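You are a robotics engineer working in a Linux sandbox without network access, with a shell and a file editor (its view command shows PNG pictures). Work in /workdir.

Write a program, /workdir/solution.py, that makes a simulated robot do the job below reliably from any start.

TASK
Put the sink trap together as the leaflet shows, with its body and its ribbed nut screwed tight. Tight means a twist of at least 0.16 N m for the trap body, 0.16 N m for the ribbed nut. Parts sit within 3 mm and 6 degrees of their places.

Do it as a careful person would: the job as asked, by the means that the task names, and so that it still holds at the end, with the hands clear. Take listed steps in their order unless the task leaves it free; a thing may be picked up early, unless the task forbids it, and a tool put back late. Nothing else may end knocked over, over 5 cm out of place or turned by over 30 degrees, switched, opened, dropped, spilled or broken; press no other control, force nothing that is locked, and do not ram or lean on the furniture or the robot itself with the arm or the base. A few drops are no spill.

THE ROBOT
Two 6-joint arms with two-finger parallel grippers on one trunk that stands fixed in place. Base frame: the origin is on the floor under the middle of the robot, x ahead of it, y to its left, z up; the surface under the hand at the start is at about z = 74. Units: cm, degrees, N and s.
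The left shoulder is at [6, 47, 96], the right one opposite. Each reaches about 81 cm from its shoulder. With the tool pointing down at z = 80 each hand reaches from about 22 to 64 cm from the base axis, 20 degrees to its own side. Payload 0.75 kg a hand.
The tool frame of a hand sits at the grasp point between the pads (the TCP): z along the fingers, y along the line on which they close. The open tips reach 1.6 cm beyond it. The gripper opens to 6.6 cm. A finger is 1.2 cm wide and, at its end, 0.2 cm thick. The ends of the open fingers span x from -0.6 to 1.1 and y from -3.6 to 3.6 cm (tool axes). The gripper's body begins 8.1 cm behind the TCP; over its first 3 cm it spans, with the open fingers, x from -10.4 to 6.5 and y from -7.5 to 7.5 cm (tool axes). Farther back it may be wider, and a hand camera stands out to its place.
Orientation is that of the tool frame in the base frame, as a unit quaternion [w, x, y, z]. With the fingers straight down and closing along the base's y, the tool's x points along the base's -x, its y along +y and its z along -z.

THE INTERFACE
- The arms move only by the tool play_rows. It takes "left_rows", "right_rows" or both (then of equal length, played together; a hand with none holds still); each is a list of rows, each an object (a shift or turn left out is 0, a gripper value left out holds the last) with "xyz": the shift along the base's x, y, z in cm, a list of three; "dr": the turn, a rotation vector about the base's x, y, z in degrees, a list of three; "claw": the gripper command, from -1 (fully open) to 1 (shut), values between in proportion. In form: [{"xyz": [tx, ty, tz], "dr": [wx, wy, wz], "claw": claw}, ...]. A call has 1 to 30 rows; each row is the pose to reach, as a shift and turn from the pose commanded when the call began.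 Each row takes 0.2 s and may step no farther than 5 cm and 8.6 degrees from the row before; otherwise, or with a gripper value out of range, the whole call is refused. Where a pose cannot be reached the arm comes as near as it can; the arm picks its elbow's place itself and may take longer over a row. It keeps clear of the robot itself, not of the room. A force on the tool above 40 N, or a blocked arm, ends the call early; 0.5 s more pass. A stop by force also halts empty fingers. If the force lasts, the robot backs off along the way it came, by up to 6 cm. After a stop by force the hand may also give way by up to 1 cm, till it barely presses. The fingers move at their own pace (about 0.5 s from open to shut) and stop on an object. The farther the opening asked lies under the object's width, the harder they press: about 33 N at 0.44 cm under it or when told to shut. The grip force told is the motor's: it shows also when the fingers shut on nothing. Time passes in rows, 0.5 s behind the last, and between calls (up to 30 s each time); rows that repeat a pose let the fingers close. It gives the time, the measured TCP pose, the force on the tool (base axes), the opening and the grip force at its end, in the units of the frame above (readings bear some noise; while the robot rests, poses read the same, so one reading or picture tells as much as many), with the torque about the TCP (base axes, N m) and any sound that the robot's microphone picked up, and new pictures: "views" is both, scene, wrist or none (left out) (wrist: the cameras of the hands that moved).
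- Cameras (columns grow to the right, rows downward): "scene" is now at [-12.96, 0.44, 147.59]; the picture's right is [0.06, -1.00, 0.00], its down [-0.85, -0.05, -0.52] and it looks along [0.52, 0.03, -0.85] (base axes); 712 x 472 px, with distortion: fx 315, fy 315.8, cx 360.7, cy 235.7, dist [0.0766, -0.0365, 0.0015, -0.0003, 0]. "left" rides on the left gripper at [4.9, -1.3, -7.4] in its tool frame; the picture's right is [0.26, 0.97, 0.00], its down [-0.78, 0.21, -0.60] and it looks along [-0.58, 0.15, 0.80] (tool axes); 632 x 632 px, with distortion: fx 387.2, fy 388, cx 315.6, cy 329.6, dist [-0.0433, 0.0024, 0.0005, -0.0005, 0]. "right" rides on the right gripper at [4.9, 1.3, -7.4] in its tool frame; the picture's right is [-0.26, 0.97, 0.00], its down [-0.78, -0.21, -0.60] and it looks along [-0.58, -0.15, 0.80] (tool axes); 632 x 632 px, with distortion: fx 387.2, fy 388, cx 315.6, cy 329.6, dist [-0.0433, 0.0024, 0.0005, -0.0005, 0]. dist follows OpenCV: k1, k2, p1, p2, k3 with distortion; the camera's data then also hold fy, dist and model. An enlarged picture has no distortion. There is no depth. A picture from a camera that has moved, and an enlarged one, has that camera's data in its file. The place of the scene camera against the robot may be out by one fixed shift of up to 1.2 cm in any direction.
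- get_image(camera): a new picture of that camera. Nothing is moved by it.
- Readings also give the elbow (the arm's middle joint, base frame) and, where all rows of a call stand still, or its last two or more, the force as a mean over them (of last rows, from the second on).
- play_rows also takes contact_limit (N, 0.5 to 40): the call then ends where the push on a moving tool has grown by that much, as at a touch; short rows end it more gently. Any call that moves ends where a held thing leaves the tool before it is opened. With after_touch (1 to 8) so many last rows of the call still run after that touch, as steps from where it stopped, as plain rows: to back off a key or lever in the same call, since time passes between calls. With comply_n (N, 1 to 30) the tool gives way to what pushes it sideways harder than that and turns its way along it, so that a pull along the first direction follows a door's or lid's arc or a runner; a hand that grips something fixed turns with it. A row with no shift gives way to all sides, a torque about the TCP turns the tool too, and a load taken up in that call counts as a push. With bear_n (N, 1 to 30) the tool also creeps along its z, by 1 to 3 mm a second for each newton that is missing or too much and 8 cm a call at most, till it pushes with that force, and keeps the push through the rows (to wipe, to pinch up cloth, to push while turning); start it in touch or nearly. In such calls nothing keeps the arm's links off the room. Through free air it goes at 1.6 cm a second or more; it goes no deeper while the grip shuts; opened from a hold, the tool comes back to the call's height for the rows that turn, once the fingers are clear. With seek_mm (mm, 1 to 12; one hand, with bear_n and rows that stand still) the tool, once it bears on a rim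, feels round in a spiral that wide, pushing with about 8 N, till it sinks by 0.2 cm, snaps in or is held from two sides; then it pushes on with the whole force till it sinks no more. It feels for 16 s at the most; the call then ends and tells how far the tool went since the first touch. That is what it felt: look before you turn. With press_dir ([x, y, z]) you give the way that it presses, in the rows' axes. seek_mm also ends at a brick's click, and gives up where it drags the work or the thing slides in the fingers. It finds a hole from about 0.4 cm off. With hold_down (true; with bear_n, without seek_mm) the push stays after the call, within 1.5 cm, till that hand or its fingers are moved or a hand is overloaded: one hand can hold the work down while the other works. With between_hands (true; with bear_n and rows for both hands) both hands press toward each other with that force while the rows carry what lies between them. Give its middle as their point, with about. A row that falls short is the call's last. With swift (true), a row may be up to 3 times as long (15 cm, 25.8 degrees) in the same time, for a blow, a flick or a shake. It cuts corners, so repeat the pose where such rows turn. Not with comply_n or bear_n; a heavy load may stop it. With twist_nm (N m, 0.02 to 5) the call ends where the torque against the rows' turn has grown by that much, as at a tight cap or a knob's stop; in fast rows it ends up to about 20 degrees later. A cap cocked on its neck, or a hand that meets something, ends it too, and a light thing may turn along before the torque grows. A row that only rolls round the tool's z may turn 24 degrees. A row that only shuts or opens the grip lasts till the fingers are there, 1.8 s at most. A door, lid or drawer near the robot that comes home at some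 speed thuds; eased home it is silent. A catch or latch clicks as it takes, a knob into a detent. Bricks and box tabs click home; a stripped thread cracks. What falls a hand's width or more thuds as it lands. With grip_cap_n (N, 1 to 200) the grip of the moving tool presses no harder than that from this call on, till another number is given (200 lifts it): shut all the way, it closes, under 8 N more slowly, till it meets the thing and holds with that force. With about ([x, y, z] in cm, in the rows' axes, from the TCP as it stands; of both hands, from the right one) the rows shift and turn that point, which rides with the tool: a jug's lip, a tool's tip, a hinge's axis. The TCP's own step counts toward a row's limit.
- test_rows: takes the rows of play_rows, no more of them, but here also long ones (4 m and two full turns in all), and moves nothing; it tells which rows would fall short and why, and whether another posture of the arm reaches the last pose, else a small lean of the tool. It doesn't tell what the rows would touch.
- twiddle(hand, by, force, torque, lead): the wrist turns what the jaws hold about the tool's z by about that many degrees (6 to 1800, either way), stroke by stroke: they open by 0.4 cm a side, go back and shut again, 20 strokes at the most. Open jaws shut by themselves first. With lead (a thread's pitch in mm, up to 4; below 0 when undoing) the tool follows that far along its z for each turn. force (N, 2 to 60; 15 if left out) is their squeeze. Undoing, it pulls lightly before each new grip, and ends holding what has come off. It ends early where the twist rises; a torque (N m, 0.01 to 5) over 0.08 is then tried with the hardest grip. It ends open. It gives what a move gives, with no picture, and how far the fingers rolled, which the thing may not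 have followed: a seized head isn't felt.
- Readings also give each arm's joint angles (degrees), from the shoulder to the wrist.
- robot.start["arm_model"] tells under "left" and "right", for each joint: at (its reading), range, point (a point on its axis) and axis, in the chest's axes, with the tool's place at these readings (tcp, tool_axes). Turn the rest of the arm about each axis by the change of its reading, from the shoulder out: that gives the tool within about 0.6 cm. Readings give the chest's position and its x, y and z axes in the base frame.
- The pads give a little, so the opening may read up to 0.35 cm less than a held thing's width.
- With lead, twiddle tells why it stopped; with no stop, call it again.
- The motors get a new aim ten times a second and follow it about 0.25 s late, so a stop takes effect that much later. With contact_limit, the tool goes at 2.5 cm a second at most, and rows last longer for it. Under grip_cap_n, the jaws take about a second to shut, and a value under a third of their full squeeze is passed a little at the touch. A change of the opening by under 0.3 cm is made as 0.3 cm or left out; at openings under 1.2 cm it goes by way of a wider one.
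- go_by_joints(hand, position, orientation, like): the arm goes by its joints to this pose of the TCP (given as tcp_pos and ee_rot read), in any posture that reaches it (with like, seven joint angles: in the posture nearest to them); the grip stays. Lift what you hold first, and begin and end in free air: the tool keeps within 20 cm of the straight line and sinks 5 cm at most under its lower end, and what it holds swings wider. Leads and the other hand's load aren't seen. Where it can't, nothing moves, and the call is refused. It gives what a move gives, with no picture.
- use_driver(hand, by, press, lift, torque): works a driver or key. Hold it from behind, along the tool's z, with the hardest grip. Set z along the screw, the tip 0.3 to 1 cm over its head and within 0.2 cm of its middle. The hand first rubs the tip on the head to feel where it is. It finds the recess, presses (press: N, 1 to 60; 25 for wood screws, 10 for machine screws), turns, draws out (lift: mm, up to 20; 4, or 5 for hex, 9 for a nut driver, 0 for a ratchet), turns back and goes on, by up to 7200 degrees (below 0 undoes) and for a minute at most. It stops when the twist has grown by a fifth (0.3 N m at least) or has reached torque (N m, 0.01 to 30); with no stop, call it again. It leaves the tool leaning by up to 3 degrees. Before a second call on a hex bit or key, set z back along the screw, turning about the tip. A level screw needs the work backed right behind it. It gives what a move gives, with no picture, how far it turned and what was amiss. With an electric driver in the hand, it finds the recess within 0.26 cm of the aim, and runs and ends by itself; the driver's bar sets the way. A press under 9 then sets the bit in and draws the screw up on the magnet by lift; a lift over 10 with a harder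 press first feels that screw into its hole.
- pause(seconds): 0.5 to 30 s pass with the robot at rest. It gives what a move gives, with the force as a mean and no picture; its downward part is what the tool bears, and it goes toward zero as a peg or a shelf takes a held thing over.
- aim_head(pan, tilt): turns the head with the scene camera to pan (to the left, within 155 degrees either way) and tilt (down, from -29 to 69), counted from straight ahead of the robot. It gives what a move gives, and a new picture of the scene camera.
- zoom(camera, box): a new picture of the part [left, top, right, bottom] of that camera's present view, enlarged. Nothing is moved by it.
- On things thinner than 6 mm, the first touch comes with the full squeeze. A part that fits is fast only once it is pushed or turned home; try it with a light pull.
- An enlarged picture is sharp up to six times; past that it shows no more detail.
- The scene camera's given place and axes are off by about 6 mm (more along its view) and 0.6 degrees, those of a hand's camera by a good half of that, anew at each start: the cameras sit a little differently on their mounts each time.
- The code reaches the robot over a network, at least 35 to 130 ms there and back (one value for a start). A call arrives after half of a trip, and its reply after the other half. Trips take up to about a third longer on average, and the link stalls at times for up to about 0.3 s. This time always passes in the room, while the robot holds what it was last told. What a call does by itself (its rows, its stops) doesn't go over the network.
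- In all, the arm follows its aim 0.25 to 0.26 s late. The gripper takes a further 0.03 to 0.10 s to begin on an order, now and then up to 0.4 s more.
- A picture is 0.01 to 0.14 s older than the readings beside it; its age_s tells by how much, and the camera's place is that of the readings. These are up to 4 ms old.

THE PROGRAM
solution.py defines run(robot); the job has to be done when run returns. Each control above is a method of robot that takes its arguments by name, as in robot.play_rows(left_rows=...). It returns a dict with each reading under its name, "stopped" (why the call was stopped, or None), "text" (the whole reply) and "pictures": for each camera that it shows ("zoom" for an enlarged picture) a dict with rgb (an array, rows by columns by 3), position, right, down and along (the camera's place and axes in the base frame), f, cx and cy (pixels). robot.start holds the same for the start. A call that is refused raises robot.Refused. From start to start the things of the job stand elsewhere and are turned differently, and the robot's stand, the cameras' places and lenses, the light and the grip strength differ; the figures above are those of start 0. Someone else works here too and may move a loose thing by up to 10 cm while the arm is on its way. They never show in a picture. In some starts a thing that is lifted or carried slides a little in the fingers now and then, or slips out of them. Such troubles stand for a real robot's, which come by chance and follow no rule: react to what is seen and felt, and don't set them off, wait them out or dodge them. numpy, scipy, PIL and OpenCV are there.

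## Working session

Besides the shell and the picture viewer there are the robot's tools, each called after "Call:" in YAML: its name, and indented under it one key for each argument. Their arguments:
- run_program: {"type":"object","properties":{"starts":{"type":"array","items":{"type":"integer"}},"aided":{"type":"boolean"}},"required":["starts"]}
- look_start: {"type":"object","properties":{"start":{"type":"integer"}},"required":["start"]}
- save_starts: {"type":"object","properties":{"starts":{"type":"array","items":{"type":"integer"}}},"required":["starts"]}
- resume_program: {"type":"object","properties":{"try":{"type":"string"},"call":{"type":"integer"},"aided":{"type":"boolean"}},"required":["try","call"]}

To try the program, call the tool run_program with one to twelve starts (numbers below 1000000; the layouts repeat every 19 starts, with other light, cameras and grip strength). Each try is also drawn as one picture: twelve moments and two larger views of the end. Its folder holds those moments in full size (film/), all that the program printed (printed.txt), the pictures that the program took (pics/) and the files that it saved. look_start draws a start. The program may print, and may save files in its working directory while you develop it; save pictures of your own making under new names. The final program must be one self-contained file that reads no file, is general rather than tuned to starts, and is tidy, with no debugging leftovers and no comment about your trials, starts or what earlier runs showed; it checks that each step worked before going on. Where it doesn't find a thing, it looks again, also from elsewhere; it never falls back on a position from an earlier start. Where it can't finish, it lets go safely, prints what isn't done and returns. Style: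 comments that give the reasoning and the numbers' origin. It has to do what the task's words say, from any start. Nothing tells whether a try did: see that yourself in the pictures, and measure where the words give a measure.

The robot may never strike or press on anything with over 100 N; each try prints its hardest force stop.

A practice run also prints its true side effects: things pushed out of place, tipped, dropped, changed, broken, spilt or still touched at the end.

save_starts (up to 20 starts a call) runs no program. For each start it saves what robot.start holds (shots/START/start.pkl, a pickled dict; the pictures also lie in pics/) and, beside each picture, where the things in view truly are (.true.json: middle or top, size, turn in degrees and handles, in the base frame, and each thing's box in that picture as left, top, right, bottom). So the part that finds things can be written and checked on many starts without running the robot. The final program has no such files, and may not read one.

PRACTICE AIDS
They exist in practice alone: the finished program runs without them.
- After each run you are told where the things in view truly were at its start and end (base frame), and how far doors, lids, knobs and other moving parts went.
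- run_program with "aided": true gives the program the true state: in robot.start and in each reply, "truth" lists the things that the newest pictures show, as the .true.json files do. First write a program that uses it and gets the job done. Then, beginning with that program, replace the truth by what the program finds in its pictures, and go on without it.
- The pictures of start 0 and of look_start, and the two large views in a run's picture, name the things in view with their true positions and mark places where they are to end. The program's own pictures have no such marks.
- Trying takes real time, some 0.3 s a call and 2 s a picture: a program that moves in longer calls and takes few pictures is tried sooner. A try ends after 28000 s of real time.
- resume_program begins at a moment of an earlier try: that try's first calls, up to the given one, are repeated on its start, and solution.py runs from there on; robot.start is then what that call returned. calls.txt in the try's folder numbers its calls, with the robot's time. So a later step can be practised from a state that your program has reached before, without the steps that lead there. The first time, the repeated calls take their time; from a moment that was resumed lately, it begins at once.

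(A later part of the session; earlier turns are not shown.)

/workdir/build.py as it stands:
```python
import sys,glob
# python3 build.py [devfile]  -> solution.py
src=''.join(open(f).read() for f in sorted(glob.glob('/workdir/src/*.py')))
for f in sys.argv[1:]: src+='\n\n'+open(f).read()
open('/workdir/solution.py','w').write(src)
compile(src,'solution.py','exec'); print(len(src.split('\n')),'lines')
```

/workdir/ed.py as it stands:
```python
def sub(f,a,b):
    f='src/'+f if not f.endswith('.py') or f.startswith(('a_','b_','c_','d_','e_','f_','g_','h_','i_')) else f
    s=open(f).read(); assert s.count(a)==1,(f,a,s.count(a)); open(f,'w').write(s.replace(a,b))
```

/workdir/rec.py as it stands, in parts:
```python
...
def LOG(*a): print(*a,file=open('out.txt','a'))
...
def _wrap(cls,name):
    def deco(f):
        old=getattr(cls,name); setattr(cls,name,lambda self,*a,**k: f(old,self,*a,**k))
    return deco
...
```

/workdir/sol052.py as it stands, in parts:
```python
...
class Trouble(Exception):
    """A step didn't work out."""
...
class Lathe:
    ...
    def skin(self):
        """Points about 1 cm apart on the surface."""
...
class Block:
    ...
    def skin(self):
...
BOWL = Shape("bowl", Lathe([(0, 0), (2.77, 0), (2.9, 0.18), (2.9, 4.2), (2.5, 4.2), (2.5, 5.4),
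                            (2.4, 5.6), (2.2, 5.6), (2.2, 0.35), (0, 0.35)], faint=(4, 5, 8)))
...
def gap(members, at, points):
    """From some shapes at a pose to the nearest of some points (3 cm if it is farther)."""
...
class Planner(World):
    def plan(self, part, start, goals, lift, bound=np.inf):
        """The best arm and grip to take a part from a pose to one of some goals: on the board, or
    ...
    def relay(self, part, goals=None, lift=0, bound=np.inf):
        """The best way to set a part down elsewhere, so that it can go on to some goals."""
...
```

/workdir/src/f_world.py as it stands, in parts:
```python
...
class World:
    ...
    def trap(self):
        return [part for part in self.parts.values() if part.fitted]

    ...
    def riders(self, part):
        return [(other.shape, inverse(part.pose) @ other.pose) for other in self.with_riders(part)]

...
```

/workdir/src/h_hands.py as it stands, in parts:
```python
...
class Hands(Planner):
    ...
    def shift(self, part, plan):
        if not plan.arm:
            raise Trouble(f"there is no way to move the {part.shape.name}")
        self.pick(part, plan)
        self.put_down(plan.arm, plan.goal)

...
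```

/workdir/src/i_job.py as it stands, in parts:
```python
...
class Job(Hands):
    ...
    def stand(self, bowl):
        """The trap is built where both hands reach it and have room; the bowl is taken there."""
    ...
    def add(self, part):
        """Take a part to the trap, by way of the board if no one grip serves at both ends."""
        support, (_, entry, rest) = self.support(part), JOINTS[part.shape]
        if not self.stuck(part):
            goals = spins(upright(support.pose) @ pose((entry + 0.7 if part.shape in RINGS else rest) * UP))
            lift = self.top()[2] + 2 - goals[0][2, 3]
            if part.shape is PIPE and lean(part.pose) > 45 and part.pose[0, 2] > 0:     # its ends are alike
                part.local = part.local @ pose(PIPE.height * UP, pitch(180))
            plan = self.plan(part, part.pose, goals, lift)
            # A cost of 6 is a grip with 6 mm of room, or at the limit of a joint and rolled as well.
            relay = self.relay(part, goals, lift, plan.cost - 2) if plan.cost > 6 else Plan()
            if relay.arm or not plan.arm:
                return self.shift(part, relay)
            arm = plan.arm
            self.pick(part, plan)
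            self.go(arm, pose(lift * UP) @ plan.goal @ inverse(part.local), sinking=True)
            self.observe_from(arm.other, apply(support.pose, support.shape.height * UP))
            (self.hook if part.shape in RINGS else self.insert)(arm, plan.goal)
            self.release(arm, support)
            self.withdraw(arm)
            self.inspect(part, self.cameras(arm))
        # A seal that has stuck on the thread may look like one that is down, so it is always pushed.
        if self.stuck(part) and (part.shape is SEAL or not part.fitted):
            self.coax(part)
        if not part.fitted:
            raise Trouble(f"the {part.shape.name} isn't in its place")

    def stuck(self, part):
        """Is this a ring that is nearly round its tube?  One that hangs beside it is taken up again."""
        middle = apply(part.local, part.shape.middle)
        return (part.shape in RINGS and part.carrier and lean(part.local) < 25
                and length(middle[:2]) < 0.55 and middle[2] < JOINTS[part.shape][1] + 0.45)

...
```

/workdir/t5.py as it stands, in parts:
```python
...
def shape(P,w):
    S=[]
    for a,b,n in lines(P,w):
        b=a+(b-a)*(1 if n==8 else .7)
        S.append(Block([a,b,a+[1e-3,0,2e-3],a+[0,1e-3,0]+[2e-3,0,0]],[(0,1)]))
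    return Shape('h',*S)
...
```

```bash
cd /workdir && cat src/c_vision.py
```

```text
# ------------------------------------------------------------------------------------------
# Seeing: the outlines of known shapes are fitted to the edges of pictures.
# ------------------------------------------------------------------------------------------
MARGIN = 80     # the farthest that an outline is slid, in pixels of a shrunk picture


class View:
    """One picture, its camera and its edges."""

    def __init__(self, picture):
        self.rgb = np.ascontiguousarray(picture["rgb"])
        self.height, self.width = self.rgb.shape[:2]
        axes = np.array([picture["right"], picture["down"], picture["along"]], float).T
        self.pose = pose(picture["position"], Rotation.from_matrix(axes).as_matrix())
        self.focal = np.array([picture["f"], picture.get("fy") or picture["f"]], float)
        self.centre = np.array([picture["cx"], picture["cy"]], float)
        self.dist = np.array(picture.get("dist", np.zeros(5)), float)
        self._edges, self._layers, self._open = {}, {}, np.ones((self.height, self.width), np.uint8)

    @property
    def place(self):
        return self.pose[:3, 3]

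    def project(self, points):
        local = (np.atleast_2d(points) - self.place) @ self.pose[:3, :3]
        x, y = (local[:, :2] / np.maximum(local[:, 2:], 0.3)).T
        k1, k2, p1, p2, k3 = self.dist
        r2 = np.minimum(x * x + y * y, 2.5)     # the lens model folds back far outside the picture
        radial = 1 + r2 * (k1 + r2 * (k2 + r2 * k3))
        bent = np.stack([x * radial + 2 * p1 * x * y + p2 * (r2 + 2 * x * x),
                         y * radial + p1 * (r2 + 2 * y * y) + 2 * p2 * x * y], 1)
        return bent * self.focal + self.centre

    def rays(self, pixels):
        flat = (np.atleast_2d(pixels) - self.centre) / self.focal
        flat = cv2.undistortPoints(flat.reshape(-1, 1, 2), np.eye(3), self.dist).reshape(-1, 2)
        return np.c_[flat, np.ones(len(flat))] @ self.pose[:3, :3].T

    def on_level(self, pixels, level):
        rays = self.rays(pixels)
        return self.place + rays * ((level - self.place[2]) / rays[:, 2:])

    def scale(self, point):
        """Pixels per cm at a point."""
        return self.focal[0] / max((point - self.place) @ self.pose[:3, 2], 1.0)

    def shows(self, pixels, margin=3):
        return np.all((pixels > margin) & (pixels < np.array([self.width, self.height]) - 1 - margin), 1)

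    def off_middle(self, point):
        """How far from the picture's middle a point shows; 1 is the picture's rim."""
        return np.abs(2 * self.project(point)[0] / [self.width, self.height] - 1).max()

    def edges(self, shrink=1):
        """The colour gradient's tensor (xx, xy, yy), in units of the picture's own grain."""
        if shrink not in self._edges:
            # The logarithm makes an edge in the shade count like one in the light.
            image = np.log(self.rgb.astype(np.float32) + 30)
            if shrink > 1:
                image = cv2.GaussianBlur(image, (0, 0), 0.4 * shrink)[::shrink, ::shrink]
            image = cv2.GaussianBlur(image, (0, 0), 0.9)
            dx, dy = cv2.Sobel(image, -1, 1, 0, scale=1 / 8), cv2.Sobel(image, -1, 0, 1, scale=1 / 8)
            tensor = np.stack([(dx * dx).mean(2), (dx * dy).mean(2), (dy * dy).mean(2)], 2)
            grain = max(3.0 * np.sqrt(np.median(tensor[..., 0] + tensor[..., 2])), 0.012)
            self._edges[shrink] = tensor / np.float32(grain ** 2)
        return self._edges[shrink]

    def layers(self, shrink, sharp):
        """How clear an edge each pixel has in each of twelve directions, with a blank margin.
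        With sharp, only what stands out from the pixels beside it counts: in a shrunk picture,
        shading and soft shadows would drown the outline of a white part on the white table."""
        if (shrink, sharp) not in self._layers:
            first = 1 if sharp else shrink
            tensor, layers = self.edges(first) * self._open[::first, ::first, None], []
            for angle in np.arange(12) * np.pi / 12:
                strength = edge_strength(tensor, np.cos(angle), np.sin(angle)).astype(np.float32)
                if sharp:
                    strength = 4 * np.maximum(strength - cv2.GaussianBlur(strength, (0, 0), 2.5), 0)
                    strength = cv2.dilate(strength, np.ones((shrink | 1, shrink | 1)))[::shrink, ::shrink]
                layers.append(np.pad(cv2.GaussianBlur(saturate(strength), (0, 0), 0.8), MARGIN))
            self._layers[shrink, sharp] = layers
        return self._layers[shrink, sharp]

    def blank(self, clouds):
        """Wipe out what shows within the hull of each cloud of points, and 2 pixels round it."""
        mask = np.ones((self.height, self.width), np.uint8)
        for cloud in clouds:
            ahead = cloud[(cloud - self.place) @ self.pose[:3, 2] > 1]
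            if len(ahead) > 2:
                cv2.fillConvexPoly(mask, cv2.convexHull(self.project(ahead).round().astype(np.int32)), 0)
        self._open, self._layers = cv2.erode(mask, np.ones((5, 5), np.uint8)), {}

    def tints(self, points):
        """The colours at some points as brightness, red less blue and green, in logarithms, so
        that the light and the camera's cast cancel in the difference of two tints."""
        pixels = self.project(points)
        columns, rows = np.round(pixels[self.shows(pixels)]).astype(int).T
        red, green, blue = colour = np.log(self.rgb[rows, columns] + 10.0).T
        return np.c_[colour.mean(0), red - blue, green - colour.mean(0)]

    def tint(self, points):
        tints = self.tints(points)
        return np.median(tints, 0) if len(tints) else np.full(3, np.inf)


def edge_strength(tensor, nx, ny):
    """The gradient across a line with this normal, less what runs along it (clutter has both)."""
    xx, xy, yy = tensor[..., 0], tensor[..., 1], tensor[..., 2]
    across = np.maximum(nx * nx * xx + 2 * nx * ny * xy + ny * ny * yy, 0)
    return np.maximum(np.sqrt(across) - 1.5 * np.sqrt(np.maximum(xx + yy - across, 0)), 0)


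def saturate(strength):
    return strength ** 2 / (strength ** 2 + 1)


class Thing:
    """Shapes that move as one, at a pose."""

    def __init__(self, members, at):
        self.members = members
        self.shape = members[0][0]
        self.pose = at.copy()
        self.match = self.seen = 0.0        # the share of its visible outline on edges; its length
        self.least_match = 0.0              # that share among the edges that run the worst way
        self.evidence = None                # the normal equations of the last fit

    @property
    def middle(self):
        return apply(self.pose, self.shape.middle)

    def solids(self):
        return [(solid, self.pose @ at @ solid.frame) for shape, at in self.members
                for solid in shape.solids]

    def motion_to(self, other):
        """The shift of its middle and the turn that would bring it to another pose."""
        return np.r_[apply(other, self.shape.middle) - self.middle,
                     turn_of(other[:3, :3] @ self.pose[:3, :3].T)]

    def may_hide(self, eye, other):
        """Do the balls round the two overlap as seen from eye?"""
        sights = [apply(thing.pose, thing.shape.centre) - eye for thing in (self, other)]
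        spans = [np.arcsin(min(1.0, max(shape.size + length(at[:3, 3]) for shape, at in thing.members)
                               / length(sight))) for thing, sight in zip((self, other), sights)]
        return max(spans) > 1.5 or np.arccos(np.clip(unit(sights[0]) @ unit(sights[1]), -1, 1)) < sum(spans)

    def visible(self, view, points, others):
        """Which of its points are in the picture and hidden neither by itself nor by others."""
        keep = view.shows(view.project(points)) & ((points - view.place) @ view.pose[:3, 2] > 1)
        for solid, at in [solid for thing in (self, *others) for solid in thing.solids()]:
            back = inverse(at)
            keep[keep] = ~solid.hides(apply(back, view.place), apply(back, points[keep]))
        return keep

    def face(self, view, others=()):
        """The points of its first shape's surface that show."""
        points = apply(self.pose, self.shape.skin)
        return points[self.visible(view, points, others)]

    def outline(self, view, others=(), spacing=7.0):
        """Visible edge points: in space, in the picture, their normals there, their weights."""
        step = max(spacing / view.scale(self.middle), 0.08)
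        found = []
        for solid, at in self.solids():
            points, tangents, weights = solid.edges(apply(inverse(at), view.place), step)
            found.append((apply(at, points), tangents @ at[:3, :3].T, weights))
        points, tangents, weights = (np.concatenate(column) for column in zip(*found))
        keep = self.visible(view, points, others)
        points, tangents, weights = points[keep], tangents[keep], weights[keep]
        pixels = view.project(points)
        along = view.project(points + 0.01 * tangents) - pixels
        size = np.maximum(np.linalg.norm(along, axis=1), 1e-9)
        normals = np.stack([-along[:, 1], along[:, 0]], 1) / size[:, None]
        # Points that crowd in the picture, where an edge runs away from the camera, count less.
        weights = weights * np.minimum(size / (0.01 * view.scale(self.middle)), 1.0) * step
        return points, pixels, normals, weights


def nearest_edges(view, pixels, normals, reach):
    """For each point the offset along its normal to the likeliest edge, and how clear that is."""
    shrink = 1 if reach < 7 else 2 if reach < 16 else 4
    half = int(np.ceil(2.2 * reach / shrink)) + 1
    offsets = np.arange(-half, half + 1, dtype=np.float32)
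    tensor = 0
    for slide in (-1.5, 0, 1.5):        # three parallel probes average out the grain
        start = pixels / shrink + slide * normals[:, ::-1] * [1, -1]
        grid = (start[:, None] + offsets[None, :, None] * normals[:, None]).astype(np.float32)
        tensor = tensor + cv2.remap(view.edges(shrink), grid, None, cv2.INTER_LINEAR) / 3
    strength = edge_strength(tensor, normals[:, :1], normals[:, 1:])
    before, here, after = strength[:, :-2], strength[:, 1:-1], strength[:, 2:]
    fine = np.clip(0.5 * (before - after) / np.minimum(before - 2 * here + after, -1e-6), -0.5, 0.5)
    where = (offsets[1:-1] + fine) * shrink
    merit = ((here >= before) & (here > after)) * saturate(here) * np.exp(-0.5 * (where / reach) ** 2)
    best = np.argmax(merit * (1 + here) ** 0.25, 1)
    rows = np.arange(len(best))
    return where[rows, best], merit[rows, best]


def slide_search(view, thing, others, reach, rough=False):
    """The three best shifts across the view, up to reach cm, that lay the outline on edges.
    Pixels of 0.7 mm resolve the thinnest rims; those of 1.7 mm forgive a rough guess."""
    scale = view.scale(thing.middle)
    shrink = int(max(1, round(scale * (0.17 if rough else 0.07))))
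    _, pixels, normals, weights = thing.outline(view, others, spacing=4.0 * shrink)
    if len(pixels) < 8:
        return []
    span = min(int(np.ceil(reach * scale / shrink)), MARGIN - 1)
    layers = view.layers(shrink, sharp=rough)
    bins = np.round(np.arctan2(normals[:, 1], normals[:, 0]) / (np.pi / 12)).astype(int) % 12
    total = np.zeros((2 * span + 1, 2 * span + 1), np.float32)
    for (u, v), k, weight in zip(np.round(pixels / shrink).astype(int) + MARGIN - span, bins, weights):
        total += np.float32(weight) * layers[k][v:v + 2 * span + 1, u:u + 2 * span + 1]
    # Print, as on the leaflet, gives some edge to any outline anywhere; that much doesn't count.
    total = (total - rough * total.mean()) / weights.sum()
    peaks = np.argwhere(total >= cv2.dilate(total, np.ones((5, 5))))
    peaks = peaks[np.argsort(-total[tuple(peaks.T)])[:3]]
    middle = view.project(thing.middle)[0]
    distance = length(thing.middle - view.place)
    result = []
    for row, column in peaks:
        ray = unit(view.rays(middle + np.array([column - span, row - span]) * shrink)[0])
        # The view is turned, not shifted, onto the edges: that keeps the outline's shape.
        result.append((float(total[row, column]),
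                       about(view.place, swing((thing.middle - view.place) / distance, ray))))
    return result


def outline_slope(view, middle, points, pixels, normals):
    """By how many pixels each point of an outline moves outward with a shift and a turn."""
    slope = np.stack([((view.project(points + 0.01 * axis) - pixels) * normals).sum(1)
                      for axis in np.eye(3)], 1) / 0.01
    return np.c_[slope, np.radians(np.cross(points - middle, slope))]


def settle(view, thing, others, expected, doubt, reaches=(0.2, 0.12, 0.07, 0.04, 0.03)):
    """Gauss-Newton steps that pull the outline onto the edges within reach (cm), against a spring
    toward the expected pose that is as soft as the doubt (a covariance) about it."""
    stiffness = np.linalg.inv(doubt)
    thing.match = thing.seen = 0.0
    for reach in reaches:
        middle = thing.middle
        points, pixels, normals, weights = thing.outline(view, others)
        if len(points) < 8:
            return
        scale = view.scale(middle)
        misses, merits = nearest_edges(view, pixels, normals, max(reach * scale, 1.0))
        # An edge is good to about 0.1 mm plus half a pixel, anew along each cm of outline.
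        noise = 0.01 * scale + 0.5
        rows, misses = outline_slope(view, middle, points, pixels, normals) / noise, misses / noise
        robust = weights * merits
        for width in (4.0, 2.0, 1.2, 1.2):
            normal, pull = rows.T @ (rows * robust[:, None]), rows.T @ (robust * misses)
            step = np.linalg.solve(normal + stiffness, pull + stiffness @ thing.motion_to(expected))
            robust = weights * merits / (1 + ((misses - rows @ step) / (width * max(1, reach / 0.05))) ** 2)
        thing.pose = about(middle, step[3:], step[:3]) @ thing.pose
        thing.evidence = normal, pull - normal @ step
    _, pixels, normals, weights = thing.outline(view, others)
    if len(pixels) >= 8:
        merits = nearest_edges(view, pixels, normals, 0.02 * scale + 0.7)[1]
        thing.seen, thing.match = weights.sum(), weights @ merits / weights.sum()
        ways = weights * (normals @ [np.cos(np.arange(8) * np.pi / 8), np.sin(np.arange(8) * np.pi / 8)]).T ** 4
        thing.least_match = (ways @ merits / (ways.sum(1) + 1e-9)).min()


def locate(view, thing, others, doubt):
    """Find a thing near its pose: slide a few likely outlines over the view, settle the best."""
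    expected, middle = thing.pose, thing.middle
    sight = unit(middle - view.place)
    across = np.eye(3) - np.outer(sight, sight)
    reach = 2 * np.sqrt(np.linalg.eigvalsh(across @ doubt[:3, :3] @ across)[-1])
    others = [other for other in others if other.may_hide(view.place, thing)]
    points, pixels, normals, _ = thing.outline(view, others)
    if len(points) < 8:
        return
    # The ways in which the doubt changes the outline's form by more than 0.6 mm are tried out.
    rows = outline_slope(view, middle, points, pixels, normals)
    rows = (rows - normals @ np.linalg.lstsq(normals, rows, rcond=None)[0]) / view.scale(middle)
    root = np.linalg.cholesky(doubt)
    sizes, ways = np.linalg.eigh(root.T @ rows.T @ rows @ root / len(rows))
    found = []
    for motion in [np.zeros(6)] + [share * root @ way for size, way in zip(sizes, ways.T)
                                   if size > 0.06 ** 2 for share in (-0.8, 0.8)]:
        thing.pose = about(middle, motion[3:], motion[:3]) @ expected
        found += [(merit, move @ thing.pose) for merit, move in slide_search(view, thing, others, reach)]
    found.sort(key=lambda entry: -entry[0])
    best = (0.0, 0.0, expected, None)
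    for start in [start for merit, start in found[:4] if merit > 0.7 * found[0][0]] + [expected]:
        thing.pose = start
        settle(view, thing, others, expected, doubt)
        if thing.match > best[0]:
            best = (thing.match, thing.seen, thing.pose, thing.evidence)
    thing.match, thing.seen, thing.pose, thing.evidence = best
```

```bash
cd /workdir && cat src/e_arm.py; cat t36.py; cat ed.py lg.sh pm.py
```

```text
# ------------------------------------------------------------------------------------------
# Moving.  The joints are waist, shoulder, elbow, forearm roll, wrist pitch and tool roll.
# ------------------------------------------------------------------------------------------
UPPER_ARM, FOREARM, HAND, CRANK = 30.59, 30.0, 19.97, 11.23     # from the robot's arm_model
# Inside the joints' ranges, and clear of the stretched elbow and the straight wrist.
LOWEST = np.array([-170, -95, 24, -168, 12, -172])
HIGHEST = np.array([170, 66, 170, 168, 120, 172])
MIRRORED = np.array([1, 0, 0, 1, 0, 1])     # the left arm reads these joints the other way round
SHOULDER, ROLL = np.eye(6)[[1, 5]]


class Arm:
    """One arm.  Its poses and angles are the true ones as far as they are known, not the read."""

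    def __init__(self, robot, side, belief):
        self.robot, self.side, self.belief = robot, side, belief
        self.sign = 1 if side == "left" else -1
        self.shoulder = np.array(robot.start["chest position"]) + [6, 47 * self.sign, 0]
        self.offset = belief.add(Angles(), [1.0, 1.5, 1.5, 2.5, 2.5, 2.5])      # true less read
        self.note(robot.start)
        self.command = self.read.copy()     # the angles that the robot is commanding
        self.slack = 0.1                    # the waist's friction as a shift of the tool; it is learnt
        self.load = None                    # the part that it holds
        self.parking = pose([30, 38 * self.sign, 107], DOWN)     # hides none of the board
        self.parked = False
        self.other = self.stopped = None

    def note(self, reply):
        def reading(name):
            return reply[f"{self.side}_{name}"]
        w, x, y, z = reading("ee_rot")
        axes = Rotation.from_quat([x, y, z, w]).as_matrix()
        # The angles and the quaternion are rounded to 0.1 degree and the place to 0.1 mm;
        # together they give the angles several times finer.
        self.posture = list(reading("joint angles"))
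        told = np.delete(self.posture, 2) * np.where(MIRRORED, -self.sign, 1)
        tool, weights = self.tool(told), np.array([[8.0]] * 3 + [[1.0]] * 3)
        miss = np.r_[reading("tcp_pos") - tool[:3, 3], turn_of(axes @ tool[:3, :3].T)]
        slope = self.jacobian(told, tool[:3, 3]) * weights
        self.read = told + np.linalg.solve(slope.T @ slope + np.eye(6), slope.T @ (miss * weights[:, 0]))
        self.read_pose = self.tool(self.read)
        self.force = np.array(reply.get(f"{self.side}_mean force", reading("force")), float)
        self.twist = -axes[:, 2] @ reading("torque")        # what the roll joint alone bears
        self.width = reading("gripper_width")

    def chain(self, angles):
        """The tool's pose, and each joint's axis and a point on it."""
        waist = yaw(angles[0])
        fore = waist @ pitch(angles[1] + angles[2])
        rolled = fore @ yaw(angles[3])
        tool = rolled @ pitch(angles[4]) @ yaw(angles[5])
        elbow = self.shoulder + UPPER_ARM * (waist @ pitch(angles[1] + CRANK))[:, 2]
        wrist = elbow + FOREARM * fore[:, 2]
        return (pose(wrist + HAND * tool[:, 2], tool),
                np.array([UP, waist[:, 1], waist[:, 1], fore[:, 2], rolled[:, 1], tool[:, 2]]),
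                np.array([self.shoulder, self.shoulder, elbow, wrist, wrist, wrist]))

    def tool(self, angles):
        return self.chain(angles)[0]

    def solve(self, tool):
        """The angles for a pose of the tool, elbow up; out of reach, those of the stretched arm."""
        to_wrist = tool[:3, 3] - HAND * tool[:3, 2] - self.shoulder
        bend = np.arccos(min((to_wrist @ to_wrist - UPPER_ARM ** 2 - FOREARM ** 2)
                             / (2 * UPPER_ARM * FOREARM), 1.0))
        waist = bearing(to_wrist)
        shoulder = np.degrees(np.arctan2(length(to_wrist[:2]), to_wrist[2]) - np.arctan2(
            FOREARM * np.sin(bend), UPPER_ARM + FOREARM * np.cos(bend))) - CRANK
        elbow = np.degrees(bend) + CRANK
        rest = (yaw(waist) @ pitch(shoulder + elbow)).T @ tool[:3, :3]
        return np.r_[waist, shoulder, elbow, np.degrees([np.arctan2(rest[1, 2], rest[0, 2]),
                                                         np.arccos(np.clip(rest[2, 2], -1, 1)),
                                                         np.arctan2(rest[2, 1], -rest[2, 0])])]

    def freedom(self, angles):
        """How many degrees the angles are from the nearest limit."""
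        read = angles - self.offset.value
        return min((read - LOWEST).min(), (HIGHEST - read).min())

    @property
    def angles(self):
        return self.read + self.offset.value

    @property
    def pose(self):
        return self.tool(self.angles)

    def jacobian(self, angles, point):
        _, axes, origins = self.chain(angles)
        return np.r_[np.radians(np.cross(axes, point - origins)).T, axes.T]

    def slope(self, point, size):
        result = np.zeros((6, size))
        result[:, self.offset.slot] = self.jacobian(self.angles, point)
        return result

    def call(self, control, **arguments):
        try:
            reply = control(**arguments)
        except self.robot.Refused as refusal:
            self.stopped = f"refused: {refusal}"
            return
        self.stopped = reply.get("stopped")
        self.note(reply)
        self.other.note(reply)

    def play(self, rows, **options):
        self.call(self.robot.play_rows, **{f"{self.side}_rows": rows}, **options)
        if self.stopped:
            self.settle()

    def send(self, commands, **options):
        """Command a list of angles, in rows that the robot takes.  False if it stopped early."""
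        before, chain = self.read, [self.command]
        for command in commands:
            step = inverse(self.tool(chain[-1])) @ self.tool(command)
            count = int(max(length(step[:3, 3]) / 4.5, length(turn_of(step[:3, :3])) / 8)) + 1
            chain += list(np.linspace(chain[-1], command, count + 1)[1:])
        self.command = chain[-1]
        for first in range(0, len(chain) - 1, 30):
            start, *poses = [self.tool(command) for command in chain[first:first + 31]]
            self.play([{"xyz": (at[:3, 3] - start[:3, 3]).tolist(),
                        "dr": turn_of(at[:3, :3] @ start[:3, :3].T).tolist()} for at in poses], **options)
            if self.stopped:
                break
        # The offsets change a little with posture.
        self.belief.loosen(self.offset, 0.01 * np.sqrt(np.abs(self.read - before)[:3].sum()))
        return not self.stopped

    def settle(self):
        """Rows count from a commanded pose that the robot doesn't tell at the start or after a
        stop.  This sets it outright, to what holds the arm where it is."""
        self.command, stopped = self.read + self.lead(self.read, 0), self.stopped
        tool = self.tool(self.command)
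        self.call(self.robot.go_by_joints, hand=self.side, like=self.posture, position=tool[:3, 3].tolist(),
                  orientation=np.roll(Rotation.from_matrix(tool[:3, :3]).as_quat(), 1).tolist())
        self.stopped = stopped

    def lead(self, angles, ways):
        """By how much the command has to lie beyond joints that turn these ways (-1 to 1).  The
        sag and the friction were measured by coming to many postures from both sides."""
        reach = length((self.chain(angles)[2][3] - self.shoulder)[:2])
        sideways = np.prod(np.sin(np.radians(angles[3:5])))
        sag = np.array([0, 0.03 * reach, 0.33, -0.38 * sideways, 0.06, 0])
        return np.array([0.18, 0.27 + 0.019 * reach, 0.36, 0.18, 0.3, 0.2]) * ways - sag

    def follow(self, path, sinking=False, **options):
        """Go through a list of angles.  The command leads each moving joint by its friction, so
        that the joint itself keeps to the path.  In the end the lead is taken back, or the joint
        would creep on; with sinking, the joints that will lower the tool keep theirs."""
        goals = np.array(path) - self.offset.value
        ways = np.clip(np.diff(np.r_[[self.read], goals], axis=0) / 0.03, -1, 1)
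        ways[-1] = np.clip((goals[-1] - np.r_[[self.read], goals][-4:][0]) / 0.03, -1, 1)
        kept = ways[-1] * sinking * (np.abs(self.sinking(path[-1])) > 0.1)
        commands = [goal + self.lead(goal, way) for goal, way in zip(goals, ways)]
        done = self.send(commands + commands[-1:] + [goals[-1] + self.lead(goals[-1], kept)], **options)
        if done and np.abs(self.read - goals[-1]).max() > 2.5:      # it is held up, or out of reach
            self.settle()
            self.stopped, done = "it fell short", False
        return done

    def sinking(self, angles):
        """How the joints turn for each cm that the tool sinks."""
        return self.solve(pose(-UP) @ self.tool(angles)) - angles

    def run_up(self, tool):
        """The end of a path that arrives with the joints already turning as they do in sinking."""
        end = self.solve(tool)
        back = np.clip(5 * self.sinking(end), -0.6, 0.6)
        return [end - back * share for share in (1, 1, 0.67, 0.33, 0)]

    def shift(self, steps, **options):
        """Rows that only shift: they scatter by 0.3 mm, rows that also turn by three times that."""
        self.command = self.solve(pose(steps[-1]) @ self.tool(self.command))
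        self.play([{"xyz": [float(x) for x in step]} for step in steps], **options)

    def as_read(self, step):
        """The shift that has to be commanded for a true one."""
        change = np.linalg.solve(self.jacobian(self.angles, self.pose[:3, 3]), np.r_[step, 0, 0, 0])
        return (self.jacobian(self.read, self.read_pose[:3, 3]) @ change)[:3]

    def behind(self):
        """How far the tool stays above where its command would sink it in free air.  Each cm of
        that is a push of about 10 N; friction alone accounts for up to 4 mm."""
        ways = np.sign(self.sinking(self.angles))
        return self.read_pose[2, 3] - self.tool(self.command - self.lead(self.read, ways))[2, 3]

    def glide(self, goal, point, within=0.03):
        """Sink in steps till a point of the tool frame is at goal, steering sideways on the way.
        Returns False if the tool comes to bear on something before."""
        free = np.clip(self.force[2], 4, 6)         # what the joints' friction alone reads as
        for _ in range(30):
            here = apply(self.pose, point)
            miss = goal - here
            if miss[2] > -0.08:
                return True
            outward = heading(self.angles[0])
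            across = np.cross(UP, outward)
            sideways = miss @ across * (abs(miss @ across) > within)
            # Outward it is steered by the elbow, which answers at once only while it is turning.
            gain = 0.7 * min(1.0, abs(self.sinking(self.angles)[2]) / 0.8)
            step = gain * (miss @ outward) * outward + sideways * across
            step[2] = min(max(miss[2], np.clip(0.4 * miss[2], -1.0, -0.25)), -0.12)
            # The waist rests amid its friction; a brief extra shift takes it to the edge and over.
            nudge = across * np.sign(sideways) * self.slack
            step = self.as_read(step)
            self.shift([0.5 * step + nudge, step + nudge, step + nudge, step])
            overshoot = ((apply(self.pose, point) - here) @ across - sideways) * np.sign(sideways)
            self.slack = float(np.clip(self.slack - 0.25 * overshoot, 0.03, 0.25))
            if self.stopped or self.behind() > (0.15 if self.force[2] > free + 4 else 0.8):
                break
        return False

    def sidestep(self, goal, point):
        """Shift on the level till a point of the tool frame is at goal, or just past it."""
        way = unit((goal - apply(self.pose, point)) * [1, 1, 0])
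        for _ in range(6):
            miss = (goal - apply(self.pose, point)) @ way
            if miss < 0.04:
                break
            step, nudge = self.as_read(0.8 * miss * way), self.slack * way
            self.shift([0.5 * step + nudge, step + nudge, step + nudge, step])

    def rock(self, point, vector, drop):
        """Turn slowly about a point of the tool frame while that sinks a little.  The command is
        only added to, since coming to it anew would put the tool up to 3 mm off in height."""
        start = self.pose
        path = np.array([self.solve(about(apply(start, point), share * vector, -share * drop * UP) @ start)
                         for share in np.linspace(0.05, 1, 20)]) - self.angles
        nudge = (self.lead(self.read, np.sign(path[-1])) - self.lead(self.read, 0)) * MIRRORED
        self.send([*(self.command + path + nudge), self.command + path[-1] + nudge, self.command + path[-1]])

    def push(self, force):
        """What the command needs on top to press the upright tool down with a force.  Shoulder
        and elbow give 4.6 and 4 N m for each degree by which they are held back."""
        levers = np.degrees(self.jacobian(self.angles, self.pose[:3, 3])[2]) / 100
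        return -force * levers * [0, 1 / 4.6, 1 / 4.0, 0, 0, 0]

    def by_joints(self, start, end):
        """A path that turns all joints evenly, starting and ending gently."""
        far = length(self.tool(end)[:3, 3] - self.tool(start)[:3, 3])
        count = int(max(far / 2.2, np.abs(end - start).max() / 4.5)) + 2
        return [start + (end - start) * (1 - np.cos(np.pi * i / count)) / 2 for i in range(1, count + 1)]

    def straight(self, start, end, step=0.8):
        """A path on which the tool goes in a straight line between two poses."""
        shift, vector = end[:3, 3] - start[:3, 3], turn_of(end[:3, :3] @ start[:3, :3].T)
        count = int(max(length(shift) / step, length(vector) / 4)) + 1
        return [self.solve(about(start[:3, 3], vector * i / count, shift * i / count) @ start)
                for i in range(1, count + 1)]

    def open_to(self, width):
        self.play([{"claw": float(np.clip(1 - 2 * width / WIDEST, -1, 1))}] * 3)
from t20 import *
from multiprocessing import Pool
def state(d,shape):
    for f in sorted(glob.glob(d+'/state_*.pkl'),key=lambda f:float(os.path.basename(f).split('_')[1]))[1:]:
        class R: pass
        W,T,n=undump(f,R())
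        if W.left_to_do()[0][0]=='fit the '+shape.name: break
    for a in W.arms: a.read=a.solve(a.parking)-a.offset.value; a.width=6.6
    return W
def one(arg):
    d,k,seed=arg; shape=PARTS[k]; rng=np.random.default_rng(seed); W=state(d,shape); part=W.parts[shape]; bowl=W.parts[BOWL]
    ways=[a for a,_ in attitudes(shape)]; axes=yaw(rng.uniform(0,360))@ways[rng.integers(len(ways))]; side=rng.uniform(0,360); want=rng.uniform(0,1)
    for r in np.arange(3,15,.1):
        part.local=resting(shape,axes,bowl.pose[:3,3]+r*heading(side))
        if min(gap(o.members,o.pose,skin(part.members,part.pose)) for o in W.trap())>want: break
    if W.level(part.thing().middle,-2)<BOARD or min([gap(o.members,o.pose,skin(part.members,part.pose)) for o in W.parts.values() if o is not part]+[gap(part.members,part.pose,np.concatenate(W.bars))])<0: return ''
    support,(_,entry,rest)=W.support(part),JOINTS[shape]
    goals=spins(upright(support.pose)@pose((entry+.7 if shape in RINGS else rest)*UP)); lift=W.top()[2]+2-goals[0][2,3]
    if shape is PIPE and lean(part.pose)>45 and part.pose[0,2]>0: part.local=part.local@pose(PIPE.height*UP,pitch(180))
    t0=time.time(); plan=W.plan(part,part.pose,goals,lift); relay=W.relay(part,goals,lift,plan.cost-2) if plan.cost>6 else Plan()
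    s='%s %-8s side %3.0f lean %3.0f bear %4.0f gap %.1f plan %.1f relay %.1f'%(d[-3:],shape.name,side,lean(part.pose),bearing(axes[:,2]),want,plan.cost,relay.cost)
    if not plan.arm and not relay.arm:
        best=min(W.places(1.0,-4.2),key=W.site_cost); s+=' ** any relay %.1f; trap: site %.1f->%.1f move %.1f'%(W.relay(part).cost,W.site_cost(bowl.pose[:3,3]),W.site_cost(best),W.plan(bowl,bowl.pose,spins(pose(best)),0).cost)
    return s+' %.0fs'%(time.time()-t0)
if __name__=='__main__':
  ds=sorted(glob.glob('runs/050*'))
  with Pool(3) as p:
    for l in p.imap(one,[(ds[(i*5+k)%12],k,100*k+i) for k in range(1,10) for i in range(9)]):
        if l: print(l,flush=True)
def sub(f,a,b):
    f='src/'+f if not f.endswith('.py') or f.startswith(('a_','b_','c_','d_','e_','f_','g_','h_','i_')) else f
    s=open(f).read(); assert s.count(a)==1,(f,a,s.count(a)); open(f,'w').write(s.replace(a,b))
#!/bin/bash
# lg.sh RUNDIR-suffix [pattern to drop] : compact log
d=$(ls -d /workdir/runs/*$1 | tail -1); echo $d; grep -v "${2:-^     m \|^    glide}" $d/out.txt | cut -c1-${W:-200} | tail -${N:-100}
# pm.py RUN a b [cols scale] : montage of the pictures of calls a..b
import sys,glob,pickle,os
from mont import mont
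d=sorted(glob.glob('runs/*'+sys.argv[1]))[-1]
log=pickle.load(open(d+'/log.pkl','rb'))
fs=sorted(glob.glob(d+'/pics/*.png'),key=lambda f:int(os.path.basename(f).split('_')[0]))
fs=[f for f in fs if not os.path.basename(f).startswith('000_')]
calls=[i for i,(n,k,c) in enumerate(log) if i and c['pictures']]
fs=fs[-len(calls):]
off=int(os.environ.get('OFF',0))
want=[]
for a in sys.argv[2].split(','):
    lo,hi=(a.split('-')*2)[:2]; want+=list(range(int(lo),int(hi)+1))
sel=[(i+off,f) for i,f in zip(calls,fs) if i+off in want]
print(len(calls),len(fs),[(i,os.path.basename(f)) for i,f in sel])
mont([f for _,f in sel],'v/m.png',int(sys.argv[3]) if len(sys.argv)>3 else 4,float(sys.argv[4]) if len(sys.argv)>4 else 0.55,labels=[i for i,_ in sel])
```

```bash
cd /workdir && ls runs | tail -40; d=$(ls -d runs/053*start120); ls $d; cat $d/printed.txt | head; wc -l $d/calls.txt; sed -n 1,5p $d/calls.txt | cut -c1-300; grep -l "slipped" runs/*/printed.txt | while read f; do echo $f $(grep slipped $f | head -3); done | grep -v "^runs/054" | cut -c1-250
```

```text
051_start58
051_start68
051_start80
051_start91
052_start100
052_start101
052_start102
052_start103
052_start104
052_start105
052_start106
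052_start107
052_start108
052_start109
052_start110
052_start111
053_start112
053_start113
053_start114
053_start115
053_start116
053_start117
053_start118
053_start119
053_start120
053_start121
053_start122
053_start123
054_start200
054_start201
054_start202
054_start203
054_start204
054_start205
054_start206
054_start207
054_start208
054_start209
054_start210
054_start211
calls.txt
film
film.png
pics
printed.txt
solution.py
To fit the grid: the right arm was stopped (stopped in row 16 (right hand): the held thing left the tool; the commanded pose is now the measured one).
To fit the grid: the stopper isn't in its place.
To fit the stopper: the stopper isn't in its place.
To fit the stopper: the stopper isn't in its place.
To fit the stopper: the stopper isn't in its place.
To fit the stopper: the stopper isn't in its place.
To fit the stopper: the stopper isn't in its place.
To fit the stopper: the stopper isn't in its place.
To fit the stopper: the stopper isn't in its place.
To fit the stopper: the stopper isn't in its place.
1127 runs/053_start120/calls.txt
1 1.2 s aim_head
2 2.0 s go_by_joints
3 5.2 s play_rows
4 6.0 s go_by_joints
5 10.1 s play_rows
```

```bash
cd /workdir && grep -H "left the tool\|slipped out" runs/0[0-4]*/out.txt runs/05[0-3]*/out.txt runs/05[0-3]*/printed.txt 2>/dev/null | grep -v "!!" | cut -c1-220 | tail -30; echo; for f in $(grep -l "left the tool" runs/04*/out.txt runs/05[01]*/out.txt); do echo $f; grep -B40 "left the tool" $f | grep "pick \|held " | tail -2 | cut -c1-200; done
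```

```text
runs/046_start5/out.txt:  TROUBLE 55 the right arm was stopped (stopped in row 5 (right hand): the held thing left the tool; the commanded pose is now the measured one)
runs/049_start49/out.txt:  TROUBLE 434 the right arm was stopped (stopped in row 3 (right hand): the held thing left the tool; the commanded pose is now the measured one)
runs/049_start64/out.txt:  TROUBLE 294 the left arm was stopped (stopped in row 14 (left hand): the held thing left the tool; the commanded pose is now the measured one)
runs/050_start68/out.txt:  TROUBLE 294 the left arm was stopped (stopped in row 8 (left hand): the held thing left the tool; the commanded pose is now the measured one)
runs/050_start68/out.txt:  TROUBLE 519 the right arm was stopped (stopped in row 3 (right hand): the held thing left the tool; the commanded pose is now the measured one)
runs/050_start68/printed.txt:To fit the body: the left arm was stopped (stopped in row 8 (left hand): the held thing left the tool; the commanded pose is now the measured one).
runs/050_start68/printed.txt:To fit the washer: the right arm was stopped (stopped in row 3 (right hand): the held thing left the tool; the commanded pose is now the measured one).
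runs/052_start103/printed.txt:To fit the grid: the right arm was stopped (stopped in row 15 (right hand): the held thing left the tool; the commanded pose is now the measured one).
runs/053_start120/printed.txt:To fit the grid: the right arm was stopped (stopped in row 16 (right hand): the held thing left the tool; the commanded pose is now the measured one).

runs/046_start5/out.txt
  pick washer left cost 0.3 slant 10 q [-59.  31.  66.   1.  81. -21.] -> [-59.  26.  72.  -0.  71.   0.] [31.33  2.12 94.38] wash[30.8, 2.0] t8 z92.5
  !! 480 play_rows stopped in row 24 (left hand): the held thing left the tool; the commanded pose is now the measured one
runs/049_start49/out.txt
  !! 433 play_rows stopped in row 3 (right hand): the held thing left the tool; the commanded pose is now the measured one
  TROUBLE 434 the right arm was stopped (stopped in row 3 (right hand): the held thing left the tool; the commanded pose is now the measured one)
runs/049_start64/out.txt
  !! 293 play_rows stopped in row 14 (left hand): the held thing left the tool; the commanded pose is now the measured one
  TROUBLE 294 the left arm was stopped (stopped in row 14 (left hand): the held thing left the tool; the commanded pose is now the measured one)
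runs/050_start68/out.txt
  !! 518 play_rows stopped in row 3 (right hand): the held thing left the tool; the commanded pose is now the measured one
  TROUBLE 519 the right arm was stopped (stopped in row 3 (right hand): the held thing left the tool; the commanded pose is now the measured one)
```

```bash
cd /workdir && for f in runs/050*/out.txt runs/049*/out.txt; do awk '/pick grid/{p=1;print FILENAME, $0} p&&/held|   aim/{print} p&&/m [0-9]+ (left|right) grid/{print} /   aim/{p=0}' $f | cut -c1-170 | awk 'NR==1||/held/{print;h=/held/;next} h{print}' | head -4; done | head -100
```

```text
runs/050_start12/out.txt   pick grid right cost 0.7 slant 25 q [ 16.  39.  94. -12.  71. 158.] -> [62. 15. 90.  1. 50. -3.] [30.21 -1.73 94.57] grid[43.2, -40.6] t0 z74.8
  held 604 5.76 lean 0.6 grid[43.3, -40.5] t1 z76.7
     m 609 right grid - 0.64/35 [0. 0. 0.] rot 0.0 lean 0.3 [30.23 -1.79 97.85]
     m 609 left grid + 0.53/23 [-0.07  0.16  0.16] rot 0.6 lean 0.5 [30.16 -1.62 98.01]
runs/050_start26/out.txt   pick grid right cost 0.7 slant 25 q [  21.   49.   73.   12.   81. -155.] -> [ 66.   7. 102.   1.  46.  -3.] [24.78 -4.49 94.41] grid[46.1, -27
  held 647 5.76 lean 0.8 grid[46.3, -27.4] t0 z76.7
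     m 652 right grid + 0.65/36 [ 0.  0. -0.] rot 0.1 lean 0.0 [24.74 -4.55 97.78]
     m 652 left grid + 0.69/19 [-0.04 -0.01 -0.04] rot 0.4 lean 0.3 [24.7  -4.57 97.74]
runs/050_start30/out.txt   pick grid left cost 0.6 slant 25 q [-61.  40.  90.   5.  25.  -8.] -> [-73.  35.  59.   3.  62.  -6.] [ 24.39 -10.72  94.46] grid[34.3, -1.3] t
  held 623 5.84 lean 0.7 grid[34.3, -1.2] t0 z76.5
     m 627 left grid + 0.70/36 [ 0.01 -0.01 -0.02] rot 0.4 lean 0.3 [ 24.43 -10.71  97.81]
     m 627 right grid + 0.81/19 [-0.11 -0.05  0.08] rot 0.2 lean 0.3 [ 24.33 -10.76  97.88]
runs/050_start50/out.txt   pick grid right cost 0.6 slant 25 q [   4.   39.   94.   12.   71. -159.] -> [62. 17. 88.  1. 50. -2.] [30.31 -1.19 94.53] grid[43.2, -40.6] t0
  held 603 5.76 lean 1.1 grid[43.4, -40.5] t1 z76.6
     m 608 right grid + 0.66/35 [-0.01 -0.02  0.01] rot 0.2 lean 0.3 [30.23 -1.18 97.83]
     m 608 left grid + 0.61/21 [-0.    0.07  0.1 ] rot 0.3 lean 0.2 [30.23 -1.1  97.93]
runs/050_start64/out.txt   pick grid right cost 0.7 slant 25 q [  21.   49.   73.   12.   81. -155.] -> [ 66.   6. 103.  -4.  46.   9.] [25.36 -5.15 94.46] grid[46.1, -27
  held 674 5.77 lean 1.0 grid[46.3, -27.3] t1 z76.7
     m 679 right grid - 0.57/35 [0. 0. 0.] rot 0.0 lean 0.2 [25.35 -5.23 97.78]
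     m 679 left grid + 0.62/20 [-0.03  0.07 -0.11] rot 1.7 lean 1.6 [25.35 -5.17 97.67]
runs/050_start68/out.txt   pick grid left cost 0.6 slant 25 q [-58.  41.  89. -12.  26.  21.] -> [-72.  33.  63.   3.  60.  -7.] [25.14 -9.44 94.4 ] grid[34.3, -1.3] t0 z
  held 783 5.77 lean 0.7 grid[34.3, -1.2] t1 z76.5
     m 787 left grid + 0.70/36 [ 0.   -0.   -0.01] rot 0.1 lean 0.3 [25.23 -9.29 97.56]
     m 787 right grid + 0.74/19 [-0.05 -0.02  0.02] rot 0.1 lean 0.4 [25.18 -9.31 97.58]
runs/050_start78/out.txt   pick grid right cost 0.8 slant 25 q [ 11.  34. 103. -12.  19.  19.] -> [61. 11. 97. -4. 47.  9.] [30.27 -4.83 94.24] grid[55.4, -38.7] t0 z74.8
  held 623 5.78 lean 0.4 grid[55.4, -38.7] t0 z76.6
     m 628 right grid - 0.64/33 [0. 0. 0.] rot 0.0 lean 0.1 [30.29 -4.89 97.65]
     m 628 left grid + 0.43/22 [-0.08  0.04  0.03] rot 1.7 lean 1.6 [30.22 -4.82 97.68]
runs/050_start80/out.txt   pick grid right cost 1.1 slant 25 q [ 65.  43.  85. -25.  34.  54.] -> [49. 22. 80. -2. 53.  4.] [42.28 -5.83 94.38] grid[34.0, 1.4] t0 z74.8
  held 655 5.78 lean 0.8 grid[34.0, 1.3] t0 z76.5
     m 659 right grid + 0.64/35 [ 0.   -0.   -0.01] rot 0.1 lean 0.2 [42.24 -5.83 97.68]
     m 659 left grid + 0.73/20 [-0.04  0.04  0.  ] rot 0.3 lean 0.1 [42.21 -5.79 97.68]
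runs/050_start83/out.txt   pick grid right cost 0.7 slant 25 q [  21.   49.   73.   12.   81. -156.] -> [ 65.   6. 103.   3.  46.  -7.] [25.14 -4.99 94.38] grid[46.1, -27
  held 646 5.78 lean 1.2 grid[46.3, -27.3] t1 z76.7
     m 651 right grid + 0.58/36 [-0.   -0.    0.01] rot 0.1 lean 0.3 [25.09 -4.99 97.76]
     m 651 left grid + 0.67/19 [-0.02 -0.03 -0.05] rot 0.4 lean 0.4 [25.08 -5.02 97.71]
runs/050_start85/out.txt   pick grid right cost 0.8 slant 25 q [  47.   55.   61.   17.   84. -142.] -> [65. 22. 79. -2. 53.  4.] [29.62  2.59 94.37] grid[34.9, -7.6] t0 
  held 634 5.77 lean 0.6 grid[35.0, -7.5] t1 z76.8
     m 639 right grid + 0.68/35 [-0. -0.  0.] rot 0.2 lean 0.4 [29.58  2.58 97.78]
     m 639 left grid + 0.64/21 [-0.11  0.06  0.  ] rot 0.3 lean 0.5 [29.48  2.65 97.78]
runs/050_start87/out.txt   pick grid left cost 0.6 slant 25 q [-61.  40.  90.   3.  25.  -6.] -> [-73.  35.  59.   4.  62.  -8.] [ 25.05 -10.38  94.46] grid[34.3, -1.3] t
  held 699 5.85 lean 0.8 grid[34.2, -1.3] t0 z76.5
     m 703 left grid + 0.60/35 [ 0.  0. -0.] rot 0.1 lean 0.2 [ 25.02 -10.37  97.82]
     m 703 right grid + 0.82/19 [-0.02 -0.04  0.04] rot 0.3 lean 0.3 [ 25.   -10.41  97.86]
runs/050_start91/out.txt   pick grid right cost 0.6 slant 25 q [  16.   45.   81.   11.   78. -160.] -> [ 59.   8. 101.   2.  46.  -3.] [29.51 -6.34 94.28] grid[46.0, -31
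  held 666 5.86 lean 0.7 grid[46.1, -31.6] t1 z76.6
     m 671 right grid + 0.66/35 [ 0. -0.  0.] rot 0.0 lean 0.0 [29.52 -6.3  97.71]
     m 671 left grid + 0.76/19 [-0.05  0.06  0.06] rot 0.2 lean 0.2 [29.47 -6.25 97.76]
runs/049_start48/out.txt   pick grid right cost 0.7 slant 25 q [  24.   32.  106.   13.   64. -160.] -> [56. 36. 57.  3. 62. -6.] [38.99  4.2  94.41] grid[34.7, -29.8] t0
  held 676 5.86 lean 0.4 grid[34.7, -29.6] t1 z76.6
     m 681 right grid + 0.62/36 [-0.   -0.01 -0.  ] rot 0.2 lean 0.2 [38.96  4.12 98.18]
     m 681 left grid + 0.62/23 [-0.11  0.08 -0.05] rot 0.1 lean 0.2 [38.85  4.2  98.13]
runs/049_start49/out.txt   pick grid left cost 0.5 slant 25 q [-59.  40.  90.  -6.  25.  10.] -> [-73.  36.  56.   0.  62.  -1.] [ 24.42 -11.24  94.43] grid[34.3, -1.3] t
  held 703 5.84 lean 0.7 grid[34.3, -1.3] t0 z76.6
     m 708 left grid + 0.61/35 [ 0.   -0.01 -0.01] rot 0.1 lean 0.1 [ 24.42 -11.21  98.13]
     m 708 right grid + 0.74/20 [-0.11 -0.08  0.01] rot 0.1 lean 0.1 [ 24.31 -11.29  98.14]
runs/049_start51/out.txt   pick grid right cost 0.6 slant 25 q [ 19.  43.  85. -11.  75. 158.] -> [62. 16. 89. -0. 50.  0.] [30.13 -1.37 94.46] grid[45.7, -37.4] t0 z74.8
  held 640 5.8 lean 0.3 grid[45.8, -37.3] t0 z76.6
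     m 645 right grid + 0.62/35 [-0.   -0.02  0.02] rot 0.3 lean 0.6 [30.18 -1.45 97.75]
     m 645 left grid + 0.75/19 [-0.04  0.03  0.04] rot 0.3 lean 0.4 [30.15 -1.42 97.78]
runs/049_start55/out.txt   pick grid right cost 0.7 slant 25 q [  35.   51.   69.   10.   84. -159.] -> [ 68.  24.  77.   4.  54. -10.] [25.53  5.24 94.33] grid[40.9, -18
  held 616 5.83 lean 0.5 grid[41.0, -18.0] t1 z76.7
     m 621 right grid + 0.69/36 [-0.   -0.01  0.01] rot 0.2 lean 0.4 [25.52  5.21 97.68]
     m 621 left grid + 0.71/19 [-0.05  0.03  0.03] rot 0.4 lean 0.4 [25.47  5.24 97.71]
runs/049_start58/out.txt   pick grid left cost 2.4 slant -25 q [ -61.   35.  101.  -16.   20. -153.] -> [ -55.   35.   60.   -9.   62. -157.] [37.71 -4.75 94.33] grid[30.
  held 622 5.81 lean 1.2 grid[30.1, 0.7] t1 z85.5
     m 627 left grid + 0.75/44 [-0.01  0.   -0.01] rot 0.1 lean 0.4 [37.65 -4.79 97.75]
     m 627 right grid + 0.75/21 [ 0.06  0.02 -0.04] rot 0.1 lean 0.4 [37.7  -4.77 97.71]
runs/049_start59/out.txt   pick grid right cost 0.6 slant 25 q [ 13.  34. 102. -21.  21.  35.] -> [61. 10. 98.  0. 47. -0.] [29.77 -4.88 94.24] grid[55.4, -38.7] t0 z74.8
  held 653 5.84 lean 0.7 grid[55.4, -38.7] t0 z76.5
     m 658 right grid + 0.71/35 [-0.01 -0.   -0.01] rot 0.4 lean 0.2 [29.79 -4.91 97.67]
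     m 658 left grid + 0.72/21 [0.01 0.   0.05] rot 0.2 lean 0.1 [29.8  -4.91 97.72]
runs/049_start60/out.txt   pick grid right cost 1.0 slant 35 q [ 20.  31. 115. -19.  66. 161.] -> [56. 37. 59. -5. 50.  9.] [42.73  5.83 94.37] grid[33.0, -43.3] t0 z74.8
  held 621 5.84 lean 0.4 grid[32.8, -43.2] t0 z76.7
     m 626 right grid + 0.65/34 [-0.   -0.01 -0.01] rot 0.1 lean 0.4 [42.43  5.77 97.99]
     m 626 left grid + 0.67/21 [-0.13  0.15  0.17] rot 0.4 lean 0.7 [42.3   5.92 98.17]
runs/049_start63/out.txt   pick grid right cost 0.8 slant 25 q [ 30.  36. 100. -11.  21.  19.] -> [66. 32. 65.  4. 59. -9.] [29.23  7.44 94.24] grid[51.5, -22.0] t0 z74.8
  held 637 5.85 lean 0.3 grid[51.6, -21.9] t1 z76.7
     m 641 right grid + 0.60/36 [ 0.01  0.02 -0.01] rot 0.2 lean 0.4 [29.26  7.43 97.62]
     m 641 left grid + 0.75/19 [-0.03  0.02 -0.01] rot 0.3 lean 0.7 [29.23  7.46 97.61]
runs/049_start76/out.txt   pick grid right cost 0.7 slant 25 q [ 44.  44.  83. -13.  76. 155.] -> [ 66.   5. 105.  -0.  45.   1.] [24.67 -5.77 94.45] grid[39.1, -20.7] t0
  held 618 5.83 lean 0.9 grid[39.2, -20.7] t0 z76.8
     m 623 right grid + 0.61/35 [ 0.01  0.01 -0.  ] rot 0.1 lean 0.3 [24.73 -5.81 97.8 ]
     m 623 left grid + 0.61/21 [-0.06  0.04 -0.02] rot 0.4 lean 0.3 [24.68 -5.77 97.78]
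```

```bash
cd /workdir && cp -r src src_bak_055 && python3 - <<'E'
from ed import sub
sub('i_job.py','''            if relay.arm or not plan.arm:
                return self.shift(part, relay)
''','''            if relay.arm:
                return self.shift(part, relay)
            if not plan.arm:
                return self.make_room(part)
''')
sub('i_job.py','''    def stuck(self, part):
''','''    def make_room(self, part):
        """No hand gets at a part, so what stands nearest to it is moved away, if need be the trap."""
        gaps = {other: gap(self.riders(other), other.pose, skin(part.members, part.pose))
                for other in self.parts.values() if other.found and not other.carrier and other is not part}
        nearest = min(gaps, key=gaps.get)
        if part.carrier or gaps[nearest] >= 3:
            raise Trouble(f"there is no way to take the {part.shape.name}")
        return self.stand(nearest) if nearest.shape is BOWL else self.shift(nearest, self.relay(nearest))

    def stuck(self, part):
''')
E
cat >> x5.py <<'E'
@_wrap(Job,'make_room')
def _(old,self,part):
    LOG('  ROOM',part.shape.name); return old(self,part)
E
python3 build.py rec.py x5.py
```

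```text
2362 lines
```

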